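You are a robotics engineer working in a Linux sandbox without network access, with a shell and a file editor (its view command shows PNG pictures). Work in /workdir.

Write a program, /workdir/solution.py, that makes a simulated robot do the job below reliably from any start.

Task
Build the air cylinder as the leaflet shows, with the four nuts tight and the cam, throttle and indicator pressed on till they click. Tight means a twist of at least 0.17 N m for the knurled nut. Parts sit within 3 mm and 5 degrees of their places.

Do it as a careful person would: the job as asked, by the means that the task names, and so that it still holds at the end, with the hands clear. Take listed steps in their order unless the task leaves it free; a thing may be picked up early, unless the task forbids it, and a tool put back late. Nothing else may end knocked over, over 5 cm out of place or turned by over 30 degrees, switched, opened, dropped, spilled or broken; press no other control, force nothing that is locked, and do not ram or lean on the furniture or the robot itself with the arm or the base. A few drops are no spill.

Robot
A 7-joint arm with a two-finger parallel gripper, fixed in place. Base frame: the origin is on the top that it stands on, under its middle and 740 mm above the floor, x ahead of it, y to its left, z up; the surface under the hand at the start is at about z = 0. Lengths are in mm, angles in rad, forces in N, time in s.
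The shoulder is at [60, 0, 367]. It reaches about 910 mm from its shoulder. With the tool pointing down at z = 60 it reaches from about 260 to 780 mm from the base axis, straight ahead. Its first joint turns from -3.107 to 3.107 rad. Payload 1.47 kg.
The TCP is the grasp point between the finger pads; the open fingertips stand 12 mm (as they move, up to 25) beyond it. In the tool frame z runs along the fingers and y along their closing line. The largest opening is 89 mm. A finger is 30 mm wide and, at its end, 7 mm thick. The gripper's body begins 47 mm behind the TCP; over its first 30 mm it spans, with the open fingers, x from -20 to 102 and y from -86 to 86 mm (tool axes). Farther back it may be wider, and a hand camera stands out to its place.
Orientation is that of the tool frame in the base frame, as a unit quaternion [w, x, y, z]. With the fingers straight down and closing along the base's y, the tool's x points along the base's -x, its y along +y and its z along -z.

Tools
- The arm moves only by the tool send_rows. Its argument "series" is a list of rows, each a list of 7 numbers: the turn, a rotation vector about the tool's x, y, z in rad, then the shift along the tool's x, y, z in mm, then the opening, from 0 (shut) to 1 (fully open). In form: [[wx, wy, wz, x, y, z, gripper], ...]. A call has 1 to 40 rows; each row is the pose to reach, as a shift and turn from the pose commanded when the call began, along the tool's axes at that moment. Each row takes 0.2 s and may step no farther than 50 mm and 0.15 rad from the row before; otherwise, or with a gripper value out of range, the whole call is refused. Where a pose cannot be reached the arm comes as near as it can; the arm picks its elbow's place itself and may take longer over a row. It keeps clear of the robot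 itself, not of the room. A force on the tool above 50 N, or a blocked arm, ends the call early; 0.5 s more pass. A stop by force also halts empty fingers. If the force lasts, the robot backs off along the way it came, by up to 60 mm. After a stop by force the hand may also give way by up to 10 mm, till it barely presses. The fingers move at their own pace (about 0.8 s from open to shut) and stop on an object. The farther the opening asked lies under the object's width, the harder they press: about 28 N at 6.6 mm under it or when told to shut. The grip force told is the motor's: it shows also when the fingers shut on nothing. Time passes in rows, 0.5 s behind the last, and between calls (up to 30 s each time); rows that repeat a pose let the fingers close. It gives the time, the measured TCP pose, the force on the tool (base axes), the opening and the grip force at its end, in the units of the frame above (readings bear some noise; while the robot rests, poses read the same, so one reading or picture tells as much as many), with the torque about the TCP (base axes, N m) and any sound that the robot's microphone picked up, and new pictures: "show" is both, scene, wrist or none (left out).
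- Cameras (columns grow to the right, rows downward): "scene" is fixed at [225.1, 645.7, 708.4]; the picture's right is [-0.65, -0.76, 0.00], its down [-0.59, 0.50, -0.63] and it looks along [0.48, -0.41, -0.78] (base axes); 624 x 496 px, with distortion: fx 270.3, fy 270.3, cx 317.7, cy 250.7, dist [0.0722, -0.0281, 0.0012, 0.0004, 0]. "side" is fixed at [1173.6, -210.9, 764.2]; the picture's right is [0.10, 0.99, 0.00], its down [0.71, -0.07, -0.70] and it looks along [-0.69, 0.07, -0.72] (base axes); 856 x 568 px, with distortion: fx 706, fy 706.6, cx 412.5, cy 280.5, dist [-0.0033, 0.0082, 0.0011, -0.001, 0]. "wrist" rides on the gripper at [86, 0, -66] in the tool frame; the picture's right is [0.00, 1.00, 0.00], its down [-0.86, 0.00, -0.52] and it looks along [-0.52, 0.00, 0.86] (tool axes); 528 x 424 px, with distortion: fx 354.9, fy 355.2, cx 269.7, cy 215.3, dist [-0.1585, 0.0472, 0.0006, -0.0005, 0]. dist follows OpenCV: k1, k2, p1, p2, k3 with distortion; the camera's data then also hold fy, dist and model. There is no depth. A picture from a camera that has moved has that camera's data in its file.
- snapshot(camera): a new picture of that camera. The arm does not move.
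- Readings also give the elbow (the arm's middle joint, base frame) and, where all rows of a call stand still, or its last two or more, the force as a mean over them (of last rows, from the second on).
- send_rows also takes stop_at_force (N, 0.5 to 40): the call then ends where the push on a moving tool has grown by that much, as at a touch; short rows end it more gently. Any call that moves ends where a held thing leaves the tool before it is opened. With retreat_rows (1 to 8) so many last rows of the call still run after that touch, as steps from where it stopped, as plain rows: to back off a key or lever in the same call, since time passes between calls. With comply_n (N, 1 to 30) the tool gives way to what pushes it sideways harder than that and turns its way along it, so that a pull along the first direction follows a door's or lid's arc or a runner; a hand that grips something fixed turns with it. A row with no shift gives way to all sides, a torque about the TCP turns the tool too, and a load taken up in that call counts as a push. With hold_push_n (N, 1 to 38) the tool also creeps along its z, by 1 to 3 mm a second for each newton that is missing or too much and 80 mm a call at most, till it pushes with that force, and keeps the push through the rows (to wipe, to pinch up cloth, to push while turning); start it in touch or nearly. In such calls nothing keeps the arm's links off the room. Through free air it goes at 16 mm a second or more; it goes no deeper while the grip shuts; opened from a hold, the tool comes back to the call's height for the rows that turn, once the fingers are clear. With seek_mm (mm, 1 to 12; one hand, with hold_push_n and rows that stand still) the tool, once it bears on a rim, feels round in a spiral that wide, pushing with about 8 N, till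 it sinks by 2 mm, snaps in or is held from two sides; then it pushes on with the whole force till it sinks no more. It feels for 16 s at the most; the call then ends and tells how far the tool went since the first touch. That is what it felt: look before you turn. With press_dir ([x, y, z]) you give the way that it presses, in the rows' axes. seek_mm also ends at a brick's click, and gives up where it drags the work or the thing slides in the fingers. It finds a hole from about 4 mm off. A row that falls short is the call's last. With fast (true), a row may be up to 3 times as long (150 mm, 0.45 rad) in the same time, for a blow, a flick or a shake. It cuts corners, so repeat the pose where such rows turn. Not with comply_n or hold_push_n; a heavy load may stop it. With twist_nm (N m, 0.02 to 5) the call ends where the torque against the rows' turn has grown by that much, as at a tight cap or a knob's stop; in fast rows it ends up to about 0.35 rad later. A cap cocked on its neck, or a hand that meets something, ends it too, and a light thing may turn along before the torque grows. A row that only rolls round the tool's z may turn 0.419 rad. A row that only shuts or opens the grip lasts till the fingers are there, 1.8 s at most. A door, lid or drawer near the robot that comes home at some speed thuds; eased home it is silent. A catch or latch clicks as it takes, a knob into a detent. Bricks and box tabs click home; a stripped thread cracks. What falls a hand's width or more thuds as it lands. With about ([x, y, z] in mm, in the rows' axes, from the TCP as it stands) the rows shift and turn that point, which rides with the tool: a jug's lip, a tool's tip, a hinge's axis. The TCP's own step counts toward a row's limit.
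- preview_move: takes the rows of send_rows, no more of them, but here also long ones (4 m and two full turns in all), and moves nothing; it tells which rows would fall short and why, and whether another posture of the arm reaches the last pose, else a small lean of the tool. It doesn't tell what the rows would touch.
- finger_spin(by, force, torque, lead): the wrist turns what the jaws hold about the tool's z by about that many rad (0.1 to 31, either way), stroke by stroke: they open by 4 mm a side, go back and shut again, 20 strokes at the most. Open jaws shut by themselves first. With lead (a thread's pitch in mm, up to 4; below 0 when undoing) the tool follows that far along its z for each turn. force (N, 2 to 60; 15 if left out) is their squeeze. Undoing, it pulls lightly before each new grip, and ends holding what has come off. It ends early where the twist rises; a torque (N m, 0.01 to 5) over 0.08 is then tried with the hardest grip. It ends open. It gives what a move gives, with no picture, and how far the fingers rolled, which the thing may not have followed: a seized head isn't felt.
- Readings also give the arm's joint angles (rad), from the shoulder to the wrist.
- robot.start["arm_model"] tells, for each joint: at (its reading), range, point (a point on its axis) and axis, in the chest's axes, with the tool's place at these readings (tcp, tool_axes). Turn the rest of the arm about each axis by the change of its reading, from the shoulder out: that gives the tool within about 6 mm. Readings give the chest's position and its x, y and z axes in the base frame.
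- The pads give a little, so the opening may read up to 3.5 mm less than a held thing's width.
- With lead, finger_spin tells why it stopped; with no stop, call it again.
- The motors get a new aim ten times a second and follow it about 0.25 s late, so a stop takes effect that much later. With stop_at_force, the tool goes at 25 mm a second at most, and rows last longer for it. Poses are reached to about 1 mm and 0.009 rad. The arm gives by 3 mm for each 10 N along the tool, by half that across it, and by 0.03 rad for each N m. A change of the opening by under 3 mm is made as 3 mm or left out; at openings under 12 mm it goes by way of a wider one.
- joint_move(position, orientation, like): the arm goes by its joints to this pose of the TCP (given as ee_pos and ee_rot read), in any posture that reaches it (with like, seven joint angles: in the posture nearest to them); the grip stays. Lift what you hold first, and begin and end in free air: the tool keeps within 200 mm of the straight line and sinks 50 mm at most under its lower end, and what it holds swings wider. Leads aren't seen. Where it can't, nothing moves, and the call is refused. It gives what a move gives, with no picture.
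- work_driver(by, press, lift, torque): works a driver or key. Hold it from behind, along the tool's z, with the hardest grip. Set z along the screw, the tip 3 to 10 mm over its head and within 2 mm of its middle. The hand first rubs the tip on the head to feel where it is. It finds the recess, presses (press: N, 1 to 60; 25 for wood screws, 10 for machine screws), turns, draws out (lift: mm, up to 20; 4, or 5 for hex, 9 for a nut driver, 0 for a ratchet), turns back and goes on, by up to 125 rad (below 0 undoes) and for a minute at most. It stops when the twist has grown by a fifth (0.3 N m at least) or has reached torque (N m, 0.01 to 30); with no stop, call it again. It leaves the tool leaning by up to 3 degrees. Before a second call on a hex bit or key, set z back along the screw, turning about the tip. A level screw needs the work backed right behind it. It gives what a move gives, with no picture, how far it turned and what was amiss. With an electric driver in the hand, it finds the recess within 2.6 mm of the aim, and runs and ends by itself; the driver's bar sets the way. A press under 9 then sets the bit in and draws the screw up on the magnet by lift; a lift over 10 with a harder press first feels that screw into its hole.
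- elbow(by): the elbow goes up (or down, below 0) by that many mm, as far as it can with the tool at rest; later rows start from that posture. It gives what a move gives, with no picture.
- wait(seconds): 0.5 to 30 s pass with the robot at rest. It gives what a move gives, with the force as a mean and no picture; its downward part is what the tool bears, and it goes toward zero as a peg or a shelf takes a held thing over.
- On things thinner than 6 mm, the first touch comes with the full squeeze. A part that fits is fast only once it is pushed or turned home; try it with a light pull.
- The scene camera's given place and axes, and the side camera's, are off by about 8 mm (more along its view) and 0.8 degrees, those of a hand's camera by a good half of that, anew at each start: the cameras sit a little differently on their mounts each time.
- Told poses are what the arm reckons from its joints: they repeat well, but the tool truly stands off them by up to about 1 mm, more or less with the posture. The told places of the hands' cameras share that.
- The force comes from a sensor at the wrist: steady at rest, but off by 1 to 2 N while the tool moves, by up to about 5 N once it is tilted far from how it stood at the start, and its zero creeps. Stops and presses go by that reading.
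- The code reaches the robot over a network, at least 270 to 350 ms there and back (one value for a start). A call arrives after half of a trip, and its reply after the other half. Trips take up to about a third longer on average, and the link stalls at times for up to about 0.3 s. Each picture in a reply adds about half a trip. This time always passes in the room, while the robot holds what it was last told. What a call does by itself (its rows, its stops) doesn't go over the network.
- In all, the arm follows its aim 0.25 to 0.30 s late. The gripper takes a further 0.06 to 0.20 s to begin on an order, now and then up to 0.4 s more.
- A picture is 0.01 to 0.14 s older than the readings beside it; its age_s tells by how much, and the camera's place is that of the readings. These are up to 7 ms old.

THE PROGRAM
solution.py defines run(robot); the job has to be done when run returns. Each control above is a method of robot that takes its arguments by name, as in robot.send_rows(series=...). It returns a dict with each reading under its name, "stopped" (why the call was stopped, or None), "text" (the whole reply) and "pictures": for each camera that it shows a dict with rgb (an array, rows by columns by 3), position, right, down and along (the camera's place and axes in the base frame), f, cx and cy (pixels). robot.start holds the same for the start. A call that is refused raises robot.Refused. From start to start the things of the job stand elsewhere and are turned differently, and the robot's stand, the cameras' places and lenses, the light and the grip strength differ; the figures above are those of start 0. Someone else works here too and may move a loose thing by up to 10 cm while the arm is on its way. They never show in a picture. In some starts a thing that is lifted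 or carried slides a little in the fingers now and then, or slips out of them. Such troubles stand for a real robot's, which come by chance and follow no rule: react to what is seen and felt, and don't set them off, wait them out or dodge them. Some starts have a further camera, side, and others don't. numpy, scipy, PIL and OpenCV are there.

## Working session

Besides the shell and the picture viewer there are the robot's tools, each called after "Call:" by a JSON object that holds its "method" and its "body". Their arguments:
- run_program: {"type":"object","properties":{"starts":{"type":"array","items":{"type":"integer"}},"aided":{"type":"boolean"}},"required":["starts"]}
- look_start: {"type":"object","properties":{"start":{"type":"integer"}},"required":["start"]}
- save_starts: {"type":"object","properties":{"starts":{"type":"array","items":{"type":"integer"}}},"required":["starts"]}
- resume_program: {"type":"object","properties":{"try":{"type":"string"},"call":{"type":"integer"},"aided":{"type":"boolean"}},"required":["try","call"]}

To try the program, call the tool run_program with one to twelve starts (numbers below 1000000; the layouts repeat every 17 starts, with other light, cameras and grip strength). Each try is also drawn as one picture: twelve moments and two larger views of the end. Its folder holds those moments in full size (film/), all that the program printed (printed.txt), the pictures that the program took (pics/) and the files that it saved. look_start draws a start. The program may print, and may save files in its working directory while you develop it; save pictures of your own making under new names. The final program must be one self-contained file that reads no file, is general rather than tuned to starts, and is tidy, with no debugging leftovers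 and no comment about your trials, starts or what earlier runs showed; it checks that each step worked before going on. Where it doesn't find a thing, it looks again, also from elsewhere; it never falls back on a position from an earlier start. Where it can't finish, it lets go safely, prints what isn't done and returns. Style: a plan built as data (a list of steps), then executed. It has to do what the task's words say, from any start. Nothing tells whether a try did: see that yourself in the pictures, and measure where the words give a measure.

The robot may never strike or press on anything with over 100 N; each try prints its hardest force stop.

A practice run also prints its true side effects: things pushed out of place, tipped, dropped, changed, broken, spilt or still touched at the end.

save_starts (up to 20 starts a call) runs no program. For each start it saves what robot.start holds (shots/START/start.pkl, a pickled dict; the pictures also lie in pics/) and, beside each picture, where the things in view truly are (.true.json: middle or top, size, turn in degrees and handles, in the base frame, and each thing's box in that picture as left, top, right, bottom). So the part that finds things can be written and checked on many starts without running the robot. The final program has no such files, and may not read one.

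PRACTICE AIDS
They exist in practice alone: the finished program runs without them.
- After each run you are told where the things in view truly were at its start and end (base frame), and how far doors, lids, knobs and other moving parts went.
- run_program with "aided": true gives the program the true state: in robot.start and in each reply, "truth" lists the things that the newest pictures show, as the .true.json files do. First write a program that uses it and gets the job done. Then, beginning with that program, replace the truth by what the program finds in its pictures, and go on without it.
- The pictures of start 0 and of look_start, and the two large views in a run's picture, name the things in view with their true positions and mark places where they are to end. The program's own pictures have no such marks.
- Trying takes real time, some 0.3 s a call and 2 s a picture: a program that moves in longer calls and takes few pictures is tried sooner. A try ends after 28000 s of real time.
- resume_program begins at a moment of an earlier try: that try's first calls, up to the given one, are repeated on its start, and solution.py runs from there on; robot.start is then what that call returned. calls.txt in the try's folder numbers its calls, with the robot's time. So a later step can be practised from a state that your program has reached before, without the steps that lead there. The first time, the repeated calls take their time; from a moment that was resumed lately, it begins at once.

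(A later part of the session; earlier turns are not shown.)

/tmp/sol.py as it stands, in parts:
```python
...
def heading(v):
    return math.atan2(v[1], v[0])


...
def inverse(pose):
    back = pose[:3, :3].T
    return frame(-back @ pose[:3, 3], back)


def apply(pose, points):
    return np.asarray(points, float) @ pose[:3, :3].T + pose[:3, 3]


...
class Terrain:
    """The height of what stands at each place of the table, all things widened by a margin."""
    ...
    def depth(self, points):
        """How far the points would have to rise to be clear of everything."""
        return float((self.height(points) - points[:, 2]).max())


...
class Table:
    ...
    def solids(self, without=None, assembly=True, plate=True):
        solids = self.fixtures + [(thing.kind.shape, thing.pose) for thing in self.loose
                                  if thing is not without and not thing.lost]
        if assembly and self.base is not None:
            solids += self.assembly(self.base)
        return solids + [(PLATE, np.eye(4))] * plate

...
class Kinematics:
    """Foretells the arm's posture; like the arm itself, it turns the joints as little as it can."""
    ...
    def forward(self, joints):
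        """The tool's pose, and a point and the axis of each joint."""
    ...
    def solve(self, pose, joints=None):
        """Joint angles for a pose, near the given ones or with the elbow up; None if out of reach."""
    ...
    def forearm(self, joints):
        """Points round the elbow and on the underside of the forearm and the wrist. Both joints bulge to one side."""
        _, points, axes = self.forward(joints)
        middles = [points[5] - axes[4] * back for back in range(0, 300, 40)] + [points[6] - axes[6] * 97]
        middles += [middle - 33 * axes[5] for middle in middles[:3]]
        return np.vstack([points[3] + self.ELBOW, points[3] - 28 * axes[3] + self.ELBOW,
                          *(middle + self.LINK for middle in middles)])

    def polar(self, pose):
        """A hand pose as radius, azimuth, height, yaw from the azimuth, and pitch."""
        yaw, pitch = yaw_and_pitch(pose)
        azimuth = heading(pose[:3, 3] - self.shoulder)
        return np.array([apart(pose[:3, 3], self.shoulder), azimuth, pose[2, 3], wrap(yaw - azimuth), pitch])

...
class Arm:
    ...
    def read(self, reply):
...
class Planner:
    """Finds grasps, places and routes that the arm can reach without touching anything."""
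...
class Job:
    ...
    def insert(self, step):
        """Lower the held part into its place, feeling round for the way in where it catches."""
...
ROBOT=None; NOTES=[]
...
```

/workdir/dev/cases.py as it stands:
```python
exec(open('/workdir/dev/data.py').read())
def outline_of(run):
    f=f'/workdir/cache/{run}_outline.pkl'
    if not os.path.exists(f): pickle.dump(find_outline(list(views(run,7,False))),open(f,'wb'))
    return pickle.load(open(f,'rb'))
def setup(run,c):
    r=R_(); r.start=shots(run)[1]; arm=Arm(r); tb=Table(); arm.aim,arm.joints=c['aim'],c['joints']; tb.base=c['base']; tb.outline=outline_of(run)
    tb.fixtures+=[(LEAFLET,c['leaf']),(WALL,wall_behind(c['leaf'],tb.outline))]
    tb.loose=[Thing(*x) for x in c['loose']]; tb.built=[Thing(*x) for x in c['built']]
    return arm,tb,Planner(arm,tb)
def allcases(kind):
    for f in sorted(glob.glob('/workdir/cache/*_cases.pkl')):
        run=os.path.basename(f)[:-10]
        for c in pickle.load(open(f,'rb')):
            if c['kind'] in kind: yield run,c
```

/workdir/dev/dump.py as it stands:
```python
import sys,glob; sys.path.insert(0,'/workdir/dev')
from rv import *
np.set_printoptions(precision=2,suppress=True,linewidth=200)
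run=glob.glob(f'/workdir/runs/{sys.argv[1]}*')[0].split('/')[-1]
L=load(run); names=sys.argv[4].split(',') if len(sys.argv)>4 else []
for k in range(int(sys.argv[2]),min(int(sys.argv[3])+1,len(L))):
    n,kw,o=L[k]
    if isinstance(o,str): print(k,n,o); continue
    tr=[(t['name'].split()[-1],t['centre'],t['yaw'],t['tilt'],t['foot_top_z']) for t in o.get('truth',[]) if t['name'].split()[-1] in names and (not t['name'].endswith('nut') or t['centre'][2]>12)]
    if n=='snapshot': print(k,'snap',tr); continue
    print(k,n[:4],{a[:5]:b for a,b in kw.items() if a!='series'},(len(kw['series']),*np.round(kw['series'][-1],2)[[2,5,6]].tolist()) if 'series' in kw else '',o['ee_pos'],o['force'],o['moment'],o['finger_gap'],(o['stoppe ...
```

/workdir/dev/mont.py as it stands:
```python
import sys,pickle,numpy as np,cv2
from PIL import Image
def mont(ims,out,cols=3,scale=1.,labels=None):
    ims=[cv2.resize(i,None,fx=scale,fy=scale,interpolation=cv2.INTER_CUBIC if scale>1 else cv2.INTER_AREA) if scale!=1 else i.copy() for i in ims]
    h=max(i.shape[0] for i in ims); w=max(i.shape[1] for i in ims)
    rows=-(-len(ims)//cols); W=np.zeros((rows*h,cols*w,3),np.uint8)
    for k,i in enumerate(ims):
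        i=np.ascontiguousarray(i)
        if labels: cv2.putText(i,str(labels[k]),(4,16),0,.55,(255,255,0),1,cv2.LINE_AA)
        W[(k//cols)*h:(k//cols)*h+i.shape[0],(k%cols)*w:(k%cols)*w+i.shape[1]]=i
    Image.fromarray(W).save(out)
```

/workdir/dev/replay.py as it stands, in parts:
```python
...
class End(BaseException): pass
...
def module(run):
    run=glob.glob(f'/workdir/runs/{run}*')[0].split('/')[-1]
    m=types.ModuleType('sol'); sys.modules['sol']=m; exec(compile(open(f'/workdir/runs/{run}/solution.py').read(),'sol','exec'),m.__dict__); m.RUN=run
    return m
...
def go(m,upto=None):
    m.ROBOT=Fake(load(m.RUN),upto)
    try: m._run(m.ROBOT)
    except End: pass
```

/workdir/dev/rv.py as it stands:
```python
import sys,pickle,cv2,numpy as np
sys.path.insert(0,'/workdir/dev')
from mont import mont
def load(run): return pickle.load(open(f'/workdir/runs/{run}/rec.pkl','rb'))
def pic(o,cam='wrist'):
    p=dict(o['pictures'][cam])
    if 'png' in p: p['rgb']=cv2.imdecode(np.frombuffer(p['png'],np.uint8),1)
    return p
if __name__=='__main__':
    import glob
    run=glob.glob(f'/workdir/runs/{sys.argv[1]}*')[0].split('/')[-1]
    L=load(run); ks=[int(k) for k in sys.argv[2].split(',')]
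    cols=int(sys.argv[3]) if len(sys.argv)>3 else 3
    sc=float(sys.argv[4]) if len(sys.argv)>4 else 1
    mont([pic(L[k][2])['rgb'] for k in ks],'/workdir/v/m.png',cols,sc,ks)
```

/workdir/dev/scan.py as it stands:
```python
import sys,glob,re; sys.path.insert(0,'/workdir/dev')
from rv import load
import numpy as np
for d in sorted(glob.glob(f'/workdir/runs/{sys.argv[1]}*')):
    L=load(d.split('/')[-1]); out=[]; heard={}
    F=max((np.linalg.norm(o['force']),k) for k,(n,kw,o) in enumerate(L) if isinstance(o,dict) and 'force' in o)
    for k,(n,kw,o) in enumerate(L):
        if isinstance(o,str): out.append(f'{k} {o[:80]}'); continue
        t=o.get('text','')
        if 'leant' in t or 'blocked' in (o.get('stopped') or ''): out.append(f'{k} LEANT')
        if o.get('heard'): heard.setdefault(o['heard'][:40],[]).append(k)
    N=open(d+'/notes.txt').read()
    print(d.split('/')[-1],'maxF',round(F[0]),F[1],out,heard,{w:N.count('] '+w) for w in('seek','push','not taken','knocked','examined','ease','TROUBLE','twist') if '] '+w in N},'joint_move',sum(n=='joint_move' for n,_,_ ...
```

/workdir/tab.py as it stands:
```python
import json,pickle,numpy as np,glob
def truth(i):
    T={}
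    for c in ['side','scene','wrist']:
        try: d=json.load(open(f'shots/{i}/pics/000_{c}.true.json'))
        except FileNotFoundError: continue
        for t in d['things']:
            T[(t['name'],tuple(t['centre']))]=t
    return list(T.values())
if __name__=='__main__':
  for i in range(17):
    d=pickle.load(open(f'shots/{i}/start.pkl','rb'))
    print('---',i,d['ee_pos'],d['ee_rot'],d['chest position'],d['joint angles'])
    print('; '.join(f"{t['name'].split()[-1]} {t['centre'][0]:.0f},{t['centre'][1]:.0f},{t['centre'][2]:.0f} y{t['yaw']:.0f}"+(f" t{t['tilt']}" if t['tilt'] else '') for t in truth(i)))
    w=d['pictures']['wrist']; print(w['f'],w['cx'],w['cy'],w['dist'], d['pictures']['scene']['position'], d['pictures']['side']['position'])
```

```bash
cd /workdir && python dev/scan.py 025; grep -n "stock indicator\|stock holder\|leaflet" runs/025_start231/notes.txt; tail -40 runs/025_start231/notes.txt | cut -c1-220; cat dev/t31.py; cat dev/tplan.py
```

```text
025_start223 maxF 8 227 [] {'snap': [425, 451, 497]} {'seek': 1, 'push': 2, 'examined': 1, 'twist': 8} joint_move 3
025_start224 maxF 9 275 [] {'snap': [431, 474, 501]} {'seek': 2, 'push': 4, 'twist': 8} joint_move 2
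025_start225 maxF 12 53 [] {'snap': [508, 533, 586]} {'seek': 2, 'push': 5, 'not taken': 1, 'examined': 2, 'TROUBLE': 2, 'twist': 8} joint_move 6
025_start226 maxF 5 195 [] {'snap': [441, 466, 507]} {'seek': 4, 'push': 4, 'twist': 8} joint_move 3
025_start227 maxF 4 470 ['509 LEANT', '510 LEANT', '512 LEANT'] {'thud': [432], 'snap': [495, 520, 547]} {'seek': 1, 'push': 6, 'examined': 2, 'TROUBLE': 2, 'twist': 8} joint_move 3
025_start230 maxF 8 194 [] {'snap': [498, 521, 571]} {'seek': 6, 'push': 9, 'examined': 4, 'twist': 8} joint_move 4
025_start231 maxF 5 408 [] {'snap': [559, 599]} {'seek': 4, 'push': 5, 'not taken': 2, 'examined': 7, 'TROUBLE': 6, 'twist': 8} joint_move 9
025_start233 maxF 5 304 [] {'snap': [485, 519, 550]} {'seek': 3, 'push': 4, 'not taken': 1, 'examined': 2, 'TROUBLE': 1, 'twist': 8} joint_move 2
025_start234 maxF 8 279 [] {'snap': [416, 454, 498]} {'seek': 1, 'push': 4, 'examined': 1, 'twist': 8} joint_move 4
025_start235 maxF 5 162 [] {'snap': [549, 588, 637]} {'seek': 2, 'push': 5, 'examined': 5, 'ease': 1, 'TROUBLE': 4, 'twist': 8} joint_move 4
025_start236 maxF 8 313 [] {'snap': [495, 522, 548]} {'seek': 4, 'push': 7, 'TROUBLE': 1, 'twist': 8} joint_move 4
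025_start237 maxF 7 322 [] {'snap': [475, 499, 538]} {'seek': 2, 'push': 4, 'twist': 8} joint_move 3
1:[18 t=36 rt=29 cpu=1] leaflet 1.5949881076812744 Fit(x=array([ 0.86,  0.24, -0.02]), match=0.6629897608901515, count=264)
4:[28 t=56 rt=67 cpu=7] stock holder [(array([ 188., -166.,    9.]), array([1.22, 0.76, 0.86, 8.  ]))]
10:[28 t=56 rt=78 cpu=9] stock indicator [(array([ 168., -232.,    8.]), array([1.01, 0.75, 0.48, 6.  ]))]
[598 t=1472 rt=1488 cpu=60] touch 1.141360134997882 [ 0.1 -0.2  0.4]
[599 t=1476 rt=1496 cpu=60] pressed 0.14136013499788191 [-0.4 -1.   1.4] 1
[602 t=1479 rt=1499 cpu=60] base Fit(x=array([-0.44, -0.07,  0.  ]), match=0.6827759680809913, count=154)
[602 t=1479 rt=1499 cpu=60] seated throttle Fit(x=array([-0.05,  0.28,  0.11]), match=0.8310890636224856, count=87)
[602 t=1479 rt=1499 cpu=60] DONE press on: throttle None
[604 t=1487 rt=1510 cpu=67] TROUBLE there is no way to take the indicator
[608 t=1500 rt=1517 cpu=67] refind [(0.79, array([0.66, 1.45, 2.55])), (0.75, array([0.3 , 1.2 , 1.43]))]
[608 t=1500 rt=1517 cpu=67] base Fit(x=array([-0.43, -1.34, -0.  ]), match=0.69802732921782, count=210)
[615 t=1513 rt=1528 cpu=69] examined indicator [ 167.8  -232.55    8.  ] [1.   0.78 0.65 1.  ] [(array([ 168.17, -232.87,    8.  ]), 1.57, array([1.17, 0.86, 0.62, 3.  ]))]
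[617 t=1520 rt=1540 cpu=76] TROUBLE there is no way to take the indicator
[621 t=1533 rt=1549 cpu=76] refind [(0.79, array([0.64, 1.26, 2.67])), (0.79, array([0.6 , 1.18, 2.51]))]
[621 t=1533 rt=1549 cpu=76] base Fit(x=array([-0.38, -1.4 ,  0.  ]), match=0.7081260681152344, count=208)
[628 t=1546 rt=1559 cpu=78] examined indicator [ 167.88 -232.81    8.  ] [1.01 0.79 0.64 1.  ] [(array([ 168.16, -232.95,    8.  ]), 1.57, array([1.13, 0.83, 0.6 , 3.  ]))]
[630 t=1553 rt=1569 cpu=84] TROUBLE there is no way to take the indicator
[634 t=1566 rt=1576 cpu=85] refind [(0.78, array([0.05, 1.21, 2.27])), (0.77, array([-0.18,  1.13,  1.61]))]
[634 t=1566 rt=1576 cpu=85] base Fit(x=array([-0.33, -1.2 , -0.  ]), match=0.7077047438848586, count=210)
[641 t=1578 rt=1585 cpu=86] examined indicator [ 168.36 -233.16    8.  ] [1.   0.81 0.59 1.  ] [(array([ 168.22, -233.04,    8.  ]), 1.57, array([1.14, 0.84, 0.59, 3.  ]))]
[643 t=1585 rt=1595 cpu=93] TROUBLE there is no way to take the indicator
[647 t=1598 rt=1601 cpu=94] refind [(0.73, array([0.21, 1.52, 2.04])), (0.73, array([0.24, 1.51, 2.09]))]
[647 t=1598 rt=1601 cpu=94] base Fit(x=array([-0.22, -1.38,  0.  ]), match=0.661844217552329, count=212)
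[654 t=1611 rt=1611 cpu=95] examined indicator [ 168.05 -232.7     8.  ] [1.03 0.8  0.66 1.  ] [(array([ 168.04, -232.9 ,    8.  ]), 1.57, array([1.11, 0.82, 0.57, 3.  ]))]
[656 t=1618 rt=1622 cpu=102] TROUBLE there is no way to take the indicator
[656 t=1618 rt=1622 cpu=102] DONE press on: indicator there is no way to take the indicator
[667 t=1646 rt=1640 cpu=102] base Fit(x=array([ 0.07, -0.67, -0.  ]), match=0.663207137066385, count=184)
[667 t=1646 rt=1640 cpu=102] seated cap Fit(x=array([-0.54,  0.01, -1.02]), match=0.8334622896634616, count=130)
[667 t=1646 rt=1640 cpu=102] base Fit(x=array([-0.04,  0.24,  0.  ]), match=0.5789274906088238, count=163)
[667 t=1646 rt=1640 cpu=102] seated nut Fit(x=array([ 0.07, -0.54, -1.13]), match=0.863013698630137, count=73)
[667 t=1646 rt=1640 cpu=102] base Fit(x=array([-0.,  0.,  0.]), match=0.5838658619512078, count=163)
[667 t=1646 rt=1640 cpu=102] seated nut Fit(x=array([-0.03, -0.12, -0.47]), match=0.8148728150587815, count=52)
[667 t=1646 rt=1640 cpu=102] base Fit(x=array([-0.,  0., -0.]), match=0.5891869667848927, count=163)
[667 t=1646 rt=1640 cpu=102] seated nut Fit(x=array([ 0.  , -0.43, -0.46]), match=0.8356164383561644, count=73)
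[667 t=1646 rt=1640 cpu=102] base Fit(x=array([0.  , 0.02, 0.  ]), match=0.5843186641763325, count=163)
[667 t=1646 rt=1640 cpu=102] seated nut Fit(x=array([-0.29, -0.36, -0.62]), match=0.8454418443653682, count=73)
[667 t=1646 rt=1640 cpu=102] base Fit(x=array([ 0.01, -0.01,  0.  ]), match=0.5825666181880272, count=163)
[667 t=1646 rt=1640 cpu=102] seated bush Fit(x=array([-0.13,  0.12,  0.06]), match=0.8857142857142857, count=35)
[667 t=1646 rt=1640 cpu=102] base Fit(x=array([-0.  ,  0.01, -0.  ]), match=0.5830650095559337, count=163)
[667 t=1646 rt=1640 cpu=102] seated cam Fit(x=array([-0.28, -0.18,  0.3 ]), match=0.527259670958227, count=98)
[667 t=1646 rt=1640 cpu=102] base Fit(x=array([ 0.  , -0.01, -0.  ]), match=0.5777002814357266, count=163)
[667 t=1646 rt=1640 cpu=102] seated throttle Fit(x=array([-0.12, -0.1 , -0.  ]), match=0.8987341772151899, count=79)
[667 t=1646 rt=1640 cpu=102] DONE stand back: cylinder None
exec(open('/workdir/dev/data.py').read())
def scene(f):
    st=pickle.load(open(f,'rb')); r=R_(); r.start=st['start']; J=Job(r); T=J.table
    T.fixtures=list(zip((PEDESTAL,LEAFLET,WALL),st['fix'])); T.base=st['base']; T.outline=st['outline']
    T.loose=[Thing(n,p,l) for n,p,l,_ in st['loose']]; part=T.loose[[x[3] for x in st['loose']].index(True)]
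    find_=lambda k:next(s for s in PLAN if (s.name,s.at)==k)
    T.built=[find_(k) for k in st['built']]; J.arm.aim=J.arm.pose=st['aim']; J.arm.joints=st['joints']
    return J,part,find_(st['step'])
if __name__=='__main__':
  for f in sorted(glob.glob('/workdir/cache/noway_*')):
    J,part,step=scene(f); t0=time.time()
    print(f.split('/')[-1],part.name,part.middle,'tilt',round(tilt_of(part.pose),2),'in base',apply(inverse(J.table.base),part.middle),'axis',inverse(J.table.base)[:3,:3]@part.pose[:3,2], 'polar',J.arm.kinematics.polar(part.pose)[:2], 'leaflet',apply(inverse(J.table.fixtures[1][1]),part.middle))
    try:
        mv=J.planner.next_move(part,step); print('   ->',J.arm.kinematics.polar(mv.pick),J.arm.kinematics.polar(mv.place),mv.final,mv.width)
    except Trouble as e:
        part.lost=False
        ter=Terrain(J.table.solids(plate=False),3); G=list(J.planner.grasps(part,False,ter)); print('   ',e,len(G),[(J.arm.kinematics.polar(g.pick)[3:],g.width) for g in G[:6]])
    print('   ',round(time.time()-t0),'s')
exec(open('/workdir/dev/cases.py').read())
sys.path.insert(0,'/workdir')
from tab import truth
LEAF={8:(419,-250,180),12:(223,-363,135),13:(207,-513,138),16:(200,-480,135)}
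OUTL={}
for run in RUNS: OUTL[int(run.split('start')[1])%17]=run
def setup17(s):
    r=R_(); r.start=pickle.load(open(f'/workdir/shots/{s}/start.pkl','rb')); arm=Arm(r); tb=Table()
    arm.aim=hand_pose((420,0,400),0); arm.joints=arm.kinematics.solve(arm.aim)
    T=truth(s); lf=LEAF.get(s)
    for t in T:
        n=t['name'].split()[-1]; x,y,_=t['centre']; yaw=math.radians(t['yaw'])
        if n=='base': tb.base=planar(x,y,yaw)@planar(0,15)
        elif n=='leaflet': lf=(x,y,t['yaw'])
        else: tb.loose.append(Thing(n,KINDS[n].resting((x,y,0),yaw,math.radians(t['tilt']))))
    L=planar(lf[0],lf[1],math.radians(lf[2]))@planar(0,-96); tb.fixtures.append((LEAFLET,L))
    if s in OUTL: tb.outline=outline_of(OUTL[s]); tb.fixtures.append((WALL,wall_behind(L,tb.outline)))
    else:
        pts=np.array([t.middle[:2] for t in tb.loose]); pts=np.vstack([pts+100*toward(a)[:2] for a in np.arange(8)*math.pi/4])
        tb.outline=cv2.convexHull(pts.astype(np.float32))
    return arm,tb,Planner(arm,tb)
def at_ease(self,plan,lack):
    for k,self.ease in enumerate(EASES):
        found=plan(); self.used=['',' STRETCH',' ODD',' STRAIN'][k]
        if found is not None: break
    self.ease=EASY
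    if found is None: raise Trouble(lack)
    return found
Planner.at_ease=at_ease
def do(arm,tb,pl,part,st):
    out=[]
    for k in range(5):
        t0=time.time()
        try: m=pl.next_move(part,st)
        except Trouble: out.append(f'FAIL at {part.middle.round()} r{arm.kinematics.polar(part.pose)[0]:.0f} tilt {tilt_of(part.pose):.2f} ({time.time()-t0:.1f}s)'); break
        a,b=arm.kinematics.polar(m.pick),arm.kinematics.polar(m.place)
        out.append(f'[r{a[0]:.0f} psi{a[3]:.1f} p{math.degrees(a[4]):.0f} w{m.width} e{np.linalg.norm(m.entry-m.pick):.0f} -> r{b[0]:.0f} psi{b[3]:.1f} p{math.degrees(b[4]):.0f}{pl.used} {time.time()-t0:.1f}s]')
        arm.aim=raised(m.place,50); arm.joints=arm.kinematics.solve(arm.aim,arm.kinematics.solve(m.place)); part.pose=m.place@m.held
        if m.final: break
        part.pose=rested(part.kind,part.pose)
    return out
STEPS=[s for s in PLAN if s.name in KINDS]
if __name__=='__main__':
  mode=sys.argv[1]
  for s in map(int,sys.argv[2:]):
    arm,tb,pl=setup17(s); print('---',s,flush=True); rng=np.random.default_rng(s)
    for st in STEPS:
        part=min((t for t in tb.loose if t.name==st.name),key=lambda t:apart(t.middle,tb.base[:3,3])); tag=''
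        if mode!='plain':
            for n in range(400):
                at=part.middle*(1,1,0)+toward(rng.uniform(0,7))*rng.uniform(50,100)
                if Terrain(tb.solids(without=part),int(part.kind.height/2+25-n/8)).height(at[None])[0]==0 and tb.inside(at)>30 and np.linalg.norm(at)<850: break
            tilt=rng.choice(part.kind.tilts) if mode=='fall' else part.kind.tilts[0]; tag=f'({tilt})'
            part.pose=part.kind.resting(at,rng.uniform(0,7),math.radians(tilt))
        out=do(arm,tb,pl,part,st)
        if len(out)>1 or ' p0 ' not in out[0]: print('  ',st.name,tag,*out,flush=True)
        part.lost=False; tb.build(part,st)
```

View /workdir/runs/025_start231/film.png

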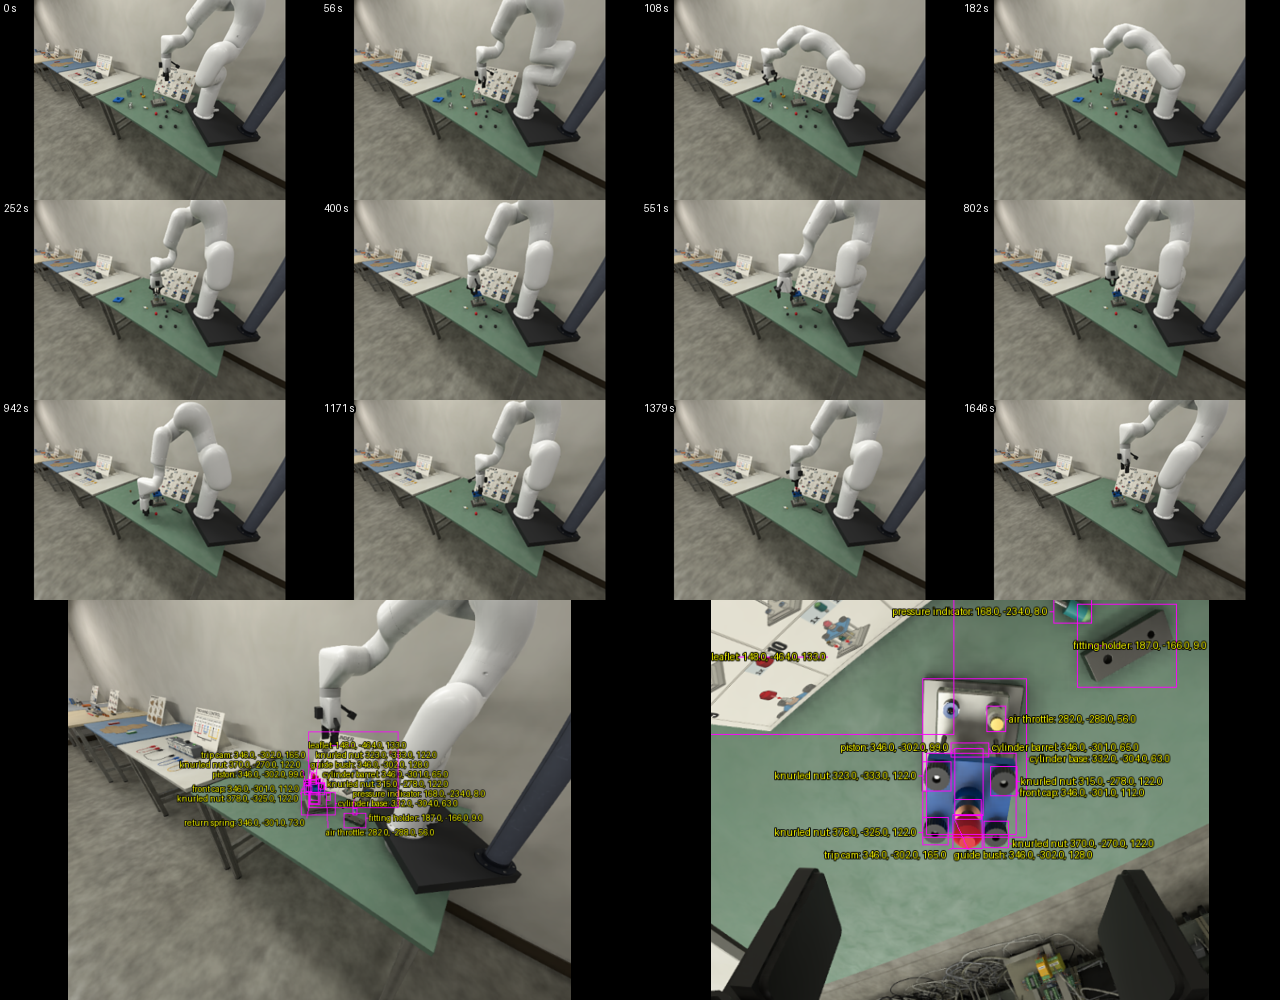

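```bash
cd /workdir && cat dev/replay.py; cat dev/data.py | head -60; python dev/dump.py 025_start227 503 514 | cut -c1-600; grep -n "^\[\(49\|50\|51\)" runs/025_start227/notes.txt | cut -c1-200
```

```text
"""Replay a recorded run with the program that made it; hooks may be set on the module before go()."""
import sys,glob,os,types,textwrap,re,time
sys.path.insert(0,'/workdir/dev')
from rv import load,pic,mont
import numpy as np
class End(BaseException): pass
class Fake:
    class Refused(Exception): pass
    def __init__(s,L,upto=None): s.L=L; s.start=L[0][2]; s.n=0; s.t=0; s.t0=time.time(); s.c0=0; s.upto=upto or len(L)-1; s.log=L
    def __getattr__(s,name):
        def call(**kw):
            if s.n>=s.upto: raise End()
            s.n+=1; was,kw0,o=s.L[s.n]; assert was==name,(s.n,was,name)
            if isinstance(o,str): raise s.Refused(o)
            if o.get('pictures'): o=dict(o,pictures={c:pic(o,c) for c in o['pictures']})
            if name=='snapshot': s.truth=o.get('truth')
            s.t=o.get('t',s.t); return o
        return call
def module(run):
    run=glob.glob(f'/workdir/runs/{run}*')[0].split('/')[-1]
    m=types.ModuleType('sol'); sys.modules['sol']=m; exec(compile(open(f'/workdir/runs/{run}/solution.py').read(),'sol','exec'),m.__dict__); m.RUN=run
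    return m
def method(m,file,name):
    s=open('/workdir/src/'+file).read(); i=s.index(f'    def {name}('); j=re.search(r'\n(    def |    # -|\S)',s[i+10:]); d={}
    exec(textwrap.dedent(s[i:i+10+j.start()] if j else s[i:]),m.__dict__,d); return d[name]
def go(m,upto=None):
    m.ROBOT=Fake(load(m.RUN),upto)
    try: m._run(m.ROBOT)
    except End: pass
"""Offline views of recorded runs, with a calibrated mount and the truth."""
import sys,os,pickle,glob,time
sys.path.insert(0,'/workdir/dev')
from rv import load,pic,mont
SRC=os.environ.get('SRC','p1_geom p2_shape p3_view p4_find p5_arm p6_plan p7_look p8_job').split()
for n in SRC: exec(compile(open(f'/workdir/src/{n}.py').read(),f'/workdir/src/{n}.py','exec'))
np.set_printoptions(precision=2,suppress=True,linewidth=200)
def note(*a): pass
RUNS=['016_start0','016_start3']+[f'018_start{s}' for s in (102,*range(104,115))]
def tname(t): return t['name'].split()[-1]
def tpose(t):
    x,y,_=t['centre']; P=planar(x,y,math.radians(t['yaw']))
    if tname(t)=='base': return P@planar(0,15)
    if tname(t)=='leaflet': return P@planar(0,-96)
    k=KINDS[tname(t)]; tilt=math.radians(min(k.tilts,key=lambda d:abs(d-t['tilt'])))
    return k.resting((x,y,t['foot_top_z'][0] if t['foot_top_z'][0]>3 else 0),math.radians(t['yaw']),tilt)
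def shots(run):
    """light list of (k, picture with png, tcp, gap, truth), and the start"""
    f=f'/workdir/cache/{run}_s.pkl'
    if os.path.exists(f): return pickle.load(open(f,'rb'))
    L=load(run); out=[]
    for k,(n,kw,o) in enumerate(L):
        if not isinstance(o,dict): continue
        if 'ee_pos' in o: last=o
        if n=='snapshot': out.append((k,o['pictures']['wrist'],np.array(last['ee_pos']),last['finger_gap'],o.get('truth')))
    start={k:v for k,v in L[0][2].items() if k!='pictures'}
    pickle.dump((out,start),open(f,'wb')); return out,start
def views(run,n=None,calibrated=True,cam=None):
    cam=cam or Camera()
    if calibrated: cam.mount=mount_of(run)[0]
    for s in shots(run)[0][:n]:
        p=dict(s[1]); p['rgb']=cv2.imdecode(np.frombuffer(p['png'],np.uint8),1)
        v=cam.view(p,s[2],s[3]); v.k=s[0]; v.truth=s[4]; v.rgb=p['rgb']; v.gap=s[3]
        yield v
class R_: pass
def mkjob(run):
    r=R_(); r.start=shots(run)[1]; return Job(r)
def mount_of(run): return pickle.load(open(f'/workdir/cache/{run}_mount.pkl','rb'))
PAL=dict(table=(0,70,0),glass=(0,200,255),blue=(0,0,255),teal=(0,255,170),red=(255,0,0),yellow=(255,255,0),orange=(255,128,0),bronze=(150,80,60),grey=(140,140,140),dark=(110,0,130),white=(255,255,255))
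def labels(v):
    o=np.zeros_like(v.rgb)
    for c,col in PAL.items(): o[v.shows(c)]=col
    return o
503 snap []
504 send {} (2, 0.0, 0.0, 0.0) [219.9, 239.9, 26.4] [0.0, 0.7, -0.4] [-0.09, 0.01, -0.01] 16.7  
505 send {'stop_': 12} (3, -0.0, -8.22, 0.0) [220.2, 239.7, 34.2] [0.1, 0.5, -0.6] [-0.06, 0.03, -0.01] 16.7  
506 send {} (2, -0.0, -14.16, 0.0) [220.3, 239.8, 49.1] [0.4, 0.7, -0.9] [-0.1, 0.07, -0.02] 16.7  
507 snap []
508 send {} (40, 2.58, -148.8, 0.0) [467.2, 190.8, 197.7] [-0.3, 0.9, -1.2] [-0.07, 0.01, 0.01] 16.7  
509 send {} (11, 0.0, 32.64, 0.0) [467.3, 189.1, 163.9] [2.3, 0.7, -0.9] [0.1, 0.07, 0.32] 16.3  
510 send {'stop_': 5} (18, -0.0, -0.33, 0.0) [466.8, 189.8, 83.5] [2.0, 0.9, -1.1] [0.13, 0.09, 0.31] 16.3  
511 snap []
512 send {'stop_': 5} (3, 0.0, -0.52, 0.0) [467.2, 188.6, 76.7] [2.0, 0.8, -1.2] [0.12, 0.1, 0.3] 16.3  
513 send {'stop_': 3.5} (8, 0.0, 0.06, 0.0) [466.5, 189.2, 72.7] [2.4, 0.8, -1.4] [0.15, 0.11, 0.32] 16.3 stopped in row 5: the force on 
514 send {'stop_': 7} (9, 0.0, -0.54, 0.0) [466.7, 189.3, 63.7] [2.4, 3.5, -0.2] [0.22, 0.09, 0.25] 16.3  
28:[49 t=117 rt=139 cpu=19] spot piston [ 0.03  0.39 -0.  ] 0.79 0.9238820171265462
229:[492 t=1263 rt=1352 cpu=39] base Fit(x=array([ 0.11, -0.2 ,  0.  ]), match=0.6537617797851563, count=250)
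230:[492 t=1263 rt=1352 cpu=39] seated cam Fit(x=array([-0.59,  0.31,  1.17]), match=0.5751094228213596, count=97)
231:[494 t=1269 rt=1355 cpu=39] touch 0.9413601349978649 [0.1 0.6 0.5]
232:[495 t=1273 rt=1363 cpu=39] pressed -0.4586398650021408 [0.1 0.2 0.8] 1
233:[498 t=1276 rt=1368 cpu=39] base Fit(x=array([0.28, 0.74, 0.  ]), match=0.7058224435579978, count=177)
234:[498 t=1276 rt=1368 cpu=39] seated cam Fit(x=array([-0.06, -0.14,  1.05]), match=0.485503625869751, count=80)
235:[498 t=1276 rt=1368 cpu=39] DONE press on: cam None
236:[498 t=1276 rt=1368 cpu=40] move throttle [288.61   0.98  26.75  -2.41   0.  ] [448.82   0.43  65.     1.82   1.57] True
237:[500 t=1281 rt=1372 cpu=40] spot throttle [-0.3  -0.35 -0.  ] 0.61 0.8475315582067857
238:[503 t=1291 rt=1379 cpu=40] spot throttle [-0.36  0.07 -0.  ] 0.58 0.7287440709892653
239:[504 t=1294 rt=1380 cpu=40] H [-28.3    0.    17.53] [-28.    0.   18.2] 16.7
240:[507 t=1296 rt=1384 cpu=40] held Fit(x=array([-0.36, -0.03, -0.19,  0.02]), match=0.6674207216733462, count=77) Fit(x=array([-0.01,  0.01, -0.53,  0.02]), match=0.6623202237215909, count=77) 1.0
241:[511 t=1314 rt=1400 cpu=40] held Fit(x=array([-0.5 , -0.05,  0.75,  0.01]), match=0.7603152927599455, count=76) Fit(x=array([-0.03, -0.07,  1.21,  0.01]), match=0.7449481863724557, count=76) 2.5
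242:[511 t=1314 rt=1400 cpu=40] base Fit(x=array([-0.02, -0.53,  0.  ]), match=0.8105526330336085, count=159)
243:[513 t=1318 rt=1403 cpu=40] probe [-22.32 -61.55  44.51] [ 2.4  0.8 -1.4]
244:[514 t=1321 rt=1409 cpu=40] push [-22.03 -61.58  35.4 ] [ 2.4  3.5 -0.2]
245:[517 t=1325 rt=1413 cpu=40] base Fit(x=array([ 0.01, -0.16,  0.  ]), match=0.8461538461538461, count=26)
246:[517 t=1325 rt=1413 cpu=40] seated throttle Fit(x=array([-0.38,  0.05,  0.01]), match=0.8717948717948718, count=39)
247:[519 t=1338 rt=1424 cpu=40] touch 0.8413601349978563 [-0.4  0.5  0.4]
```

```bash
cd /workdir && timeout 500 python dev/tplan.py plain 10; ls runs | grep -E "start(10|27|44|112|129|163|180|214)$"
```

```text
--- 10
   barrel  [r738 psi0.0 p7 w47 e0 -> r679 psi0.0 p7 0.3s] [r680 psi0.0 p0 w47 e0 -> r416 psi-0.6 p0 0.1s]
   cap  [r774 psi0.2 p23 w76 e0 -> r681 psi0.0 p23 0.3s] [r680 psi0.0 p0 w76 e0 -> r416 psi-0.6 p0 0.0s]
   nut  [r189 psi0.0 p-23 w22 e0 -> r381 psi0.0 p-23 0.7s] [r380 psi0.0 p0 w22 e0 -> r377 psi-0.6 p0 0.0s]
   bush  [r796 psi0.0 p30 w22 e0 -> r674 psi0.0 p30 0.7s] [r680 psi0.0 p0 w22 e0 -> r416 psi-0.6 p0 0.1s]
   throttle  [r459 psi-0.1 p0 w17 e0 -> r468 psi-1.0 p0 0.9s] [r461 psi-1.0 p60 w17 e0 -> r355 psi-2.0 p-30 0.1s]
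   indicator  [r252 psi-0.6 p0 w16 e0 -> r527 psi1.0 p0 2.6s] [r524 psi1.0 p38 w16 e0 -> r384 psi-2.5 p-52 0.1s]
018_start112
021_start163
023_start180
```

```bash
cd /workdir && cat > dev/t40.py <<'E'
# capture the scene at a "no way" in a recorded run
import sys,pickle; sys.path.insert(0,'/workdir/dev')
from replay import *
run,name=sys.argv[1:3]
m=module(run)
old=m.Planner.next_move
def nm(self,part,step):
    if part.name==name:
        T=self.table
        pickle.dump(dict(start={k:v for k,v in m.ROBOT.start.items() if k!='pictures'},fix=[p for _,p in T.fixtures],base=T.base,outline=T.outline,
            loose=[(t.name,t.pose,t.lost,t is part) for t in T.loose],built=[(s.name,s.at) for s in T.built],aim=self.arm.aim,joints=self.arm.joints,step=(step.name,step.at)),open(f'/workdir/cache/noway_{run}_{name}.pkl','wb'))
        raise End()
    return old(self,part,step)
m.Planner.next_move=nm
go(m)
E
time python dev/t40.py 025_start231 indicator; python - <<'E'
import sys; sys.path.insert(0,'/workdir/dev')
from rv import load
L=load('025_start227')
for k in (508,509,510,512,513,514): print(k,L[k][2]['text'][:900].replace('\n',' | ')); print()
E
```

```text
[203 t=461 rt=18 cpu=20] TROUBLE the nut slipped out
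508 t: 1306.1 | ee_pos: [467.2, 190.8, 197.7] | ee_rot: [-0.122, 0.42, 0.897, 0.059] | force: [-0.3, 0.9, -1.2] | moment: [-0.07, 0.01, 0.01] | finger_gap: 16.7 | grasp_force: 25.9 | joint angles: [-0.773, 0.435, 1.15, 2.211, -0.183, 0.843, -1.778] | elbow: [196.0, -64.9, 623.9] | joints allow a turn about the tool's z of: [5.061, -1.92] | chest position: [0.1, -0.2, 367.0] | chest axes: [[1.0, 0.0, 0.0], [0.0, 1.0, 0.0], [0.0, 0.0, 1.0]]

509 t: 1309.4 | ee_pos: [467.3, 189.1, 163.9] | ee_rot: [0.641, -0.3, -0.638, -0.305] | force: [2.3, 0.7, -0.9] | moment: [0.1, 0.07, 0.32] | finger_gap: 16.3 | grasp_force: 25.4 | joint angles: [-0.778, 1.436, 0.993, 1.569, 0.176, 1.56, -2.147] | elbow: [300.0, -175.1, 378.1] | joints allow a turn about the tool's z of: [5.76, -1.396] | the forearm leant on something, up to 17 N | chest position: [0.1, -0.2, 367.0] | chest axes: [[1.0, 0.0, 0.0], [0.0, 1.0, 0.0], [0.0, 0.0, 1.0]]

510 t: 1314.0 | ee_pos: [466.8, 189.8, 83.5] | ee_rot: [0.641, -0.3, -0.638, -0.304] | force: [2.0, 0.9, -1.1] | moment: [0.13, 0.09, 0.31] | finger_gap: 16.3 | grasp_force: 25.8 | joint angles: [-0.686, 1.59, 0.911, 1.395, 0.11, 1.585, -2.227] | elbow: [312.1, -153.0, 329.0] | joints allow a turn about the tool's z of: [5.76, -1.222] | the forearm leant on something, up to 5 N | chest position: [0.1, -0.2, 367.0] | chest axes: [[1.0, 0.0, 0.0], [0.0, 1.0, 0.0], [0.0, 0.0, 1.0]]

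512 t: 1316.2 | ee_pos: [467.2, 188.6, 76.7] | ee_rot: [0.641, -0.3, -0.637, -0.305] | force: [2.0, 0.8, -1.2] | moment: [0.12, 0.1, 0.3] | finger_gap: 16.3 | grasp_force: 26.2 | joint angles: [-0.677, 1.606, 0.904, 1.372, 0.105, 1.592, -2.234] | elbow: [312.9, -151.2, 324.0] | joints allow a turn about the tool's z of: [5.76, -1.222] | the forearm leant on something, up to 5 N | chest position: [0.1, -0.2, 367.0] | chest axes: [[1.0, 0.0, 0.0], [0.0, 1.0, 0.0], [0.0, 0.0, 1.0]]

513 t: 1318.0 | ee_pos: [466.5, 189.2, 72.7] | ee_rot: [0.641, -0.3, -0.638, -0.304] | force: [2.4, 0.8, -1.4] | moment: [0.15, 0.11, 0.32] | finger_gap: 16.3 | grasp_force: 26.2 | joint angles: [-0.674, 1.613, 0.901, 1.363, 0.103, 1.592, -2.238] | elbow: [313.0, -148.9, 322.0] | joints allow a turn about the tool's z of: [5.76, -1.047] | chest position: [0.1, -0.2, 367.0] | chest axes: [[1.0, 0.0, 0.0], [0.0, 1.0, 0.0], [0.0, 0.0, 1.0]] | stopped in row 5: the force on the tool changed by as much as was asked; the commanded pose now lies on the row's line, as far along as the tool got

514 t: 1320.7 | ee_pos: [466.7, 189.3, 63.7] | ee_rot: [0.639, -0.303, -0.639, -0.303] | force: [2.4, 3.5, -0.2] | moment: [0.22, 0.09, 0.25] | finger_gap: 16.3 | grasp_force: 26.1 | joint angles: [-0.661, 1.628, 0.892, 1.342, 0.096, 1.592, -2.243] | elbow: [314.1, -146.0, 317.0] | joints allow a turn about the tool's z of: [5.76, -1.047] | chest position: [0.1, -0.2, 367.0] | chest axes: [[1.0, 0.0, 0.0], [0.0, 1.0, 0.0], [0.0, 0.0, 1.0]]

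real	0m51.753s
user	0m52.306s
sys	0m0.280s
```

```bash
cd /workdir && cat > dev/t41.py <<'E'
import sys,pickle; sys.path.insert(0,'/workdir/dev')
from replay import *
run,at=sys.argv[1],int(sys.argv[2])
m=module(run); np=m.np
old=m.Planner.route
def route(self,start,joints,goal,points,carried=None,**kw):
    poses,end=old(self,start,joints,goal,points,carried,**kw) if not kw else old(self,start,joints,goal,points,carried,**kw)
    return poses,end
def r2(self,start,joints,goal,points,*a,**kw):
    poses,end=old(self,start,joints,goal,points,*a,**kw)
    if m.ROBOT.n==at:
        K=self.kinematics; T=self.table; print('route',len(poses),end); j=joints
        W=T.fixtures[2][1]; Lf=T.fixtures[1][1]; print('wall',W[:3,3],m.heading(W[:3,1]),'leaflet',Lf[:3,3],m.heading(Lf[:3,1]))
        ter=m.Terrain(T.solids(),18)
        for k,p in enumerate(poses):
            j=K.solve(p,j); F=K.forearm(j)
            if k%4==3 or k>len(poses)-12: print(k+1,K.polar(p),j,K.forward(j)[1][3],'depth',round(ter.depth(F)),'wall',round(m.apply(m.inverse(W),F)[:,1].max()))
        for k in range(at+1,at+8):
            o=m.ROBOT.L[k][2]
            if 'joint angles' in o:
                j=np.array(o['joint angles']); F=K.forearm(j); print('true',k,j,K.forward(j)[1][3],o['elbow'],'depth',round(ter.depth(F)),'wall',round(m.apply(m.inverse(W),F)[:,1].max()))
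        raise End()
    return poses,end
m.Planner.route=r2
go(m)
E
time python dev/t41.py 025_start227 507; python dev/t31.py 2>&1 | tail -12
```

```text
[121 t=283 rt=19 cpu=20] TROUBLE the cap slipped out
[432 t=1142 rt=26 cpu=28] TROUBLE the bush slipped out
route 51 [-0.8   1.46  1.02  1.58  0.14  1.55 -2.12]
wall [ 464.93 -326.53    0.  ] -1.5943214378204411 leaflet [ 409.15 -104.77    0.  ] -1.5765855356136138
4 [310.18   0.91  51.23  -1.83   0.  ] [ 0.64  0.29  0.15  2.77 -0.48  0.09  2.19] [163.2   86.44 632.52] depth -226 wall -281
8 [332.75   0.83  56.54  -1.24   0.  ] [ 0.39  0.32  0.31  2.69 -0.58  0.18  1.68] [183.08  68.33 629.33] depth -232 wall -262
12 [350.66   0.77  90.97  -0.78   0.  ] [ 0.08  0.24  0.6   2.66 -0.44  0.31  1.1 ] [167.84  38.47 641.84] depth -266 wall -232
16 [368.11   0.71 128.66  -0.32   0.  ] [-0.16  0.14  0.84  2.62 -0.24  0.44  0.49] [140.45  26.22 652.46] depth -280 wall -219
20 [385.99   0.65 100.82   0.15   0.  ] [-0.15  0.32  0.72  2.53 -0.53  0.42  0.24] [192.78  15.31 633.07] depth -217 wall -207
24 [402.27   0.6  143.22   0.57   0.  ] [-0.39  0.24  0.95  2.48 -0.38  0.55 -0.3 ] [167.92   1.62 644.51] depth -223 wall -193
28 [420.71   0.54 171.38   1.06   0.  ] [-0.55  0.23  1.07  2.41 -0.34  0.65 -0.81] [161.94  -8.64 646.64] depth -232 wall -182
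32 [438.76   0.47 203.32   1.53   0.  ] [-0.72  0.24  1.21  2.32 -0.33  0.76 -1.29] [158.36 -21.14 647.26] depth -247 wall -169
36 [449.99   0.44 260.     1.82   0.01] [-0.98  0.14  1.44  2.22 -0.16  0.91 -1.71] [129.67 -10.72 656.29] depth -282 wall -178
40 [449.78   0.44 197.79   1.82   0.27] [-0.81  0.47  1.19  2.21 -0.24  0.85 -1.73] [199.69 -75.89 618.84] depth -237 wall -116
41 [449.73   0.44 179.99   1.82   0.34] [-0.79  0.55  1.14  2.2  -0.25  0.84 -1.76] [215.46 -87.97 605.33] depth -235 wall -104
42 [449.66   0.44 165.59   1.82   0.42] [-0.78  0.64  1.11  2.17 -0.24  0.85 -1.8 ] [ 230.46 -102.6   588.65] depth -304 wall -90
43 [449.55   0.44 164.54   1.82   0.55] [-0.81  0.73  1.11  2.12 -0.19  0.91 -1.86] [ 241.53 -122.24  569.06] depth -282 wall -72
44 [449.45   0.44 164.48   1.82   0.68] [-0.83  0.83  1.11  2.06 -0.15  0.99 -1.92] [ 251.44 -139.24  547.82] depth -259 wall -56
45 [449.34   0.44 164.76   1.82   0.8 ] [-0.84  0.92  1.1   2.   -0.1   1.06 -1.97] [ 260.51 -153.34  525.18] depth -235 wall -44
46 [449.24   0.44 164.76   1.82   0.93] [-0.84  1.01  1.09  1.93 -0.06  1.14 -2.01] [ 268.97 -164.51  501.23] depth -210 wall -34
47 [449.13   0.44 168.03   1.82   1.06] [-0.84  1.1   1.08  1.87 -0.02  1.23 -2.04] [ 275.72 -172.91  477.99] depth -163 wall -27
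48 [449.03   0.44 170.37   1.82   1.19] [-0.84  1.19  1.07  1.8   0.02  1.31 -2.06] [ 282.07 -178.67  453.71] depth -136 wall -23
49 [448.92   0.44 169.32   1.82   1.32] [-0.83  1.28  1.05  1.73  0.06  1.39 -2.09] [ 288.33 -181.64  427.24] depth -85 wall -21
50 [448.82   0.44 166.74   1.82   1.45] [-0.81  1.37  1.04  1.65  0.1   1.47 -2.1 ] [ 293.76 -181.79  399.67] depth -53 wall -22
51 [448.71   0.44 163.83   1.82   1.57] [-0.8   1.46  1.02  1.58  0.14  1.55 -2.12] [ 297.92 -179.24  371.82] depth -21 wall -26
true 508 [-0.77  0.43  1.15  2.21 -0.18  0.84 -1.78] [195.87 -65.68 623.75] [196.0, -64.9, 623.9] depth -243 wall -125
true 509 [-0.78  1.44  0.99  1.57  0.18  1.56 -2.15] [ 300.58 -175.38  378.01] [300.0, -175.1, 378.1] depth -27 wall -29
true 510 [-0.69  1.59  0.91  1.4   0.11  1.58 -2.23] [ 312.63 -153.3   329.24] [312.1, -153.0, 329.0] depth 8 wall -51
true 512 [-0.68  1.61  0.9   1.37  0.1   1.59 -2.23] [ 313.35 -150.79  324.27] [312.9, -151.2, 324.0] depth 13 wall -54
true 513 [-0.67  1.61  0.9   1.36  0.1   1.59 -2.24] [ 313.5  -149.91  322.11] [313.0, -148.9, 322.0] depth 16 wall -55
true 514 [-0.66  1.63  0.89  1.34  0.1   1.59 -2.24] [ 314.67 -146.39  317.37] [314.1, -146.0, 317.0] depth 21 wall -58
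noway_023_start180_817.pkl throttle [ 745.52 -406.89    8.55] tilt 1.57 in base [157.86 380.52   8.55] axis [-0.83  0.56  0.  ] polar [799.38  -0.57] leaflet [-380.94 -370.2     8.55]
   -> [796.45  -0.54  30.18   0.07   0.52] [680.    -0.54  27.71   0.     0.  ] False 48
    5 s
noway_023_start180_852.pkl indicator [ 313.97 -226.91    8.  ] tilt 1.57 in base [-77.89 -23.17   8.  ] axis [ 0.19 -0.98  0.  ] polar [351.36  -0.68] leaflet [  50.91 -190.92    8.  ]
    there is no way to take the indicator 0 []
    0 s
noway_023_start182_302.pkl nut [ 396.71 -101.85   18.05] tilt 0.0 in base [-51.21 -40.77  18.05] axis [0. 0. 1.] polar [351.87  -0.29] leaflet [ 151.5  -182.97   18.05]
   -> [353.2   -0.25  41.47   1.46  -0.26] [394.62  -0.12  31.92   0.    -0.26] False 22
    1 s
noway_025_start231_indicator.pkl indicator [ 167.5  -232.41    8.  ] tilt 1.57 in base [ -92.65 -167.93    8.  ] axis [-0.96  0.29  0.  ] polar [273.41  -1.18] leaflet [151.7 -77.2   8. ]
    there is no way to take the indicator 50 [(array([-0.6 ,  0.13]), 16), (array([-0.6 ,  0.26]), 16), (array([-0.6 ,  0.39]), 16), (array([2.54, 0.  ]), 16), (array([-0.3,  0. ]), 16), (array([ 2.54, -0.13]), 16)]
    7 s
real	0m33.027s
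user	0m33.626s
sys	0m0.283s
```

```bash
cd /workdir && cat dev/t20.py; cat > dev/t42.py <<'E'
exec(open('/workdir/dev/data.py').read())
L=load('025_start227'); K=Kinematics(L[0][2])
for k in (508,509,510,512,513,514):
    j=np.array(L[k][2]['joint angles']); _,P,A=K.forward(j)
    print(k,'elbow',P[3],'ax3',A[3],'ax4',A[4],'corner',P[5]-A[4]*342.5,'wrist',P[5],'ax5',A[5],'P6',P[6], 'ax2',A[2])
E
python dev/t42.py; ls runs/025_start227/film
```

```text
exec(open('/workdir/dev/data.py').read())
for run in sys.argv[1:]:
    run=glob.glob(f'/workdir/runs/{run}*')[0].split('/')[-1]
    L=load(run); kin=Kinematics(L[0][2]); V=list(views(run,7,False)); ol=find_outline(V); lf=find_leaflet(V,ol); W=inverse(wall_behind(lf,ol))
    print(run,'wall at',inverse(W)[:2,3],math.degrees(heading(inverse(W)[:3,1])),'shoulder',apply(W,kin.points[1])[1])
    R=[]
    for k,(n,kw,o) in enumerate(L):
        if isinstance(o,dict) and 'joint angles' in o:
            q=np.array(o['joint angles']); T,P,A=kin.forward(q)
            R.append((apply(W,P[3])[1],k,n,o['t'],q,np.array(o['ee_pos']),apply(W,P[5])[1],apply(W,apply(T,EMPTY_HAND))[:,1].max(),o['stopped']))
    for r in sorted(R,key=lambda r:-r[0])[:5]: print('  elbow',round(r[0]),*r[1:])
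    for r in sorted(R,key=lambda r:-max(r[6],r[7]))[:2]: print('  hand',round(r[0]),*r[1:])
508 elbow [195.87 -65.68 623.75] ax3 [-0.31  0.87  0.38] ax4 [ 0.54  0.49 -0.68] corner [256.41 -65.72 672.14] wrist [442.61 102.9  439.33] ax5 [-0.44  0.86  0.26] P6 [493.   159.21 341.91] ax2 [ 0.3  -0.29  0.91]
509 elbow [ 300.58 -175.38  378.01] ax3 [0.3  0.47 0.83] ax4 [ 0.64  0.54 -0.54] corner [ 355.18 -229.37  388.48] wrist [574.9  -43.1  203.18] ax5 [0.42 0.34 0.84] P6 [562.72  72.7  162.66] ax2 [ 0.71 -0.7   0.13]
510 elbow [ 312.63 -153.3   329.24] ax3 [0.4  0.46 0.79] ax4 [ 0.62  0.5  -0.61] corner [ 365.   -210.03  336.06] wrist [577.05 -39.3  128.23] ax5 [0.47 0.38 0.79] P6 [561.7   74.3   82.85] ax2 [ 0.77 -0.63 -0.02]
512 elbow [ 313.35 -150.79  324.27] ax3 [0.41 0.46 0.79] ax4 [ 0.62  0.49 -0.61] corner [ 365.25 -207.95  331.04] wrist [577.53 -40.09 121.12] ax5 [0.48 0.38 0.79] P6 [561.93  73.31  75.33] ax2 [ 0.78 -0.63 -0.04]
513 elbow [ 313.5  -149.91  322.11] ax3 [0.41 0.46 0.78] ax4 [ 0.62  0.49 -0.62] corner [ 365.19 -207.26  328.81] wrist [577.46 -40.59 117.94] ax5 [0.48 0.39 0.79] P6 [562.08  72.72  71.85] ax2 [ 0.78 -0.62 -0.04]
514 elbow [ 314.67 -146.39  317.37] ax3 [0.42 0.47 0.78] ax4 [ 0.62  0.48 -0.62] corner [ 366.24 -203.85  324.06] wrist [577.4  -39.19 110.51] ax5 [0.48 0.4  0.78] P6 [561.66  73.59  63.26] ax2 [ 0.79 -0.61 -0.06]
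00_0s.png
01_42s.png
02_95s.png
03_166s.png
04_234s.png
05_330s.png
06_460s.png
07_642s.png
08_838s.png
09_1048s.png
10_1237s.png
11_1437s.png
```

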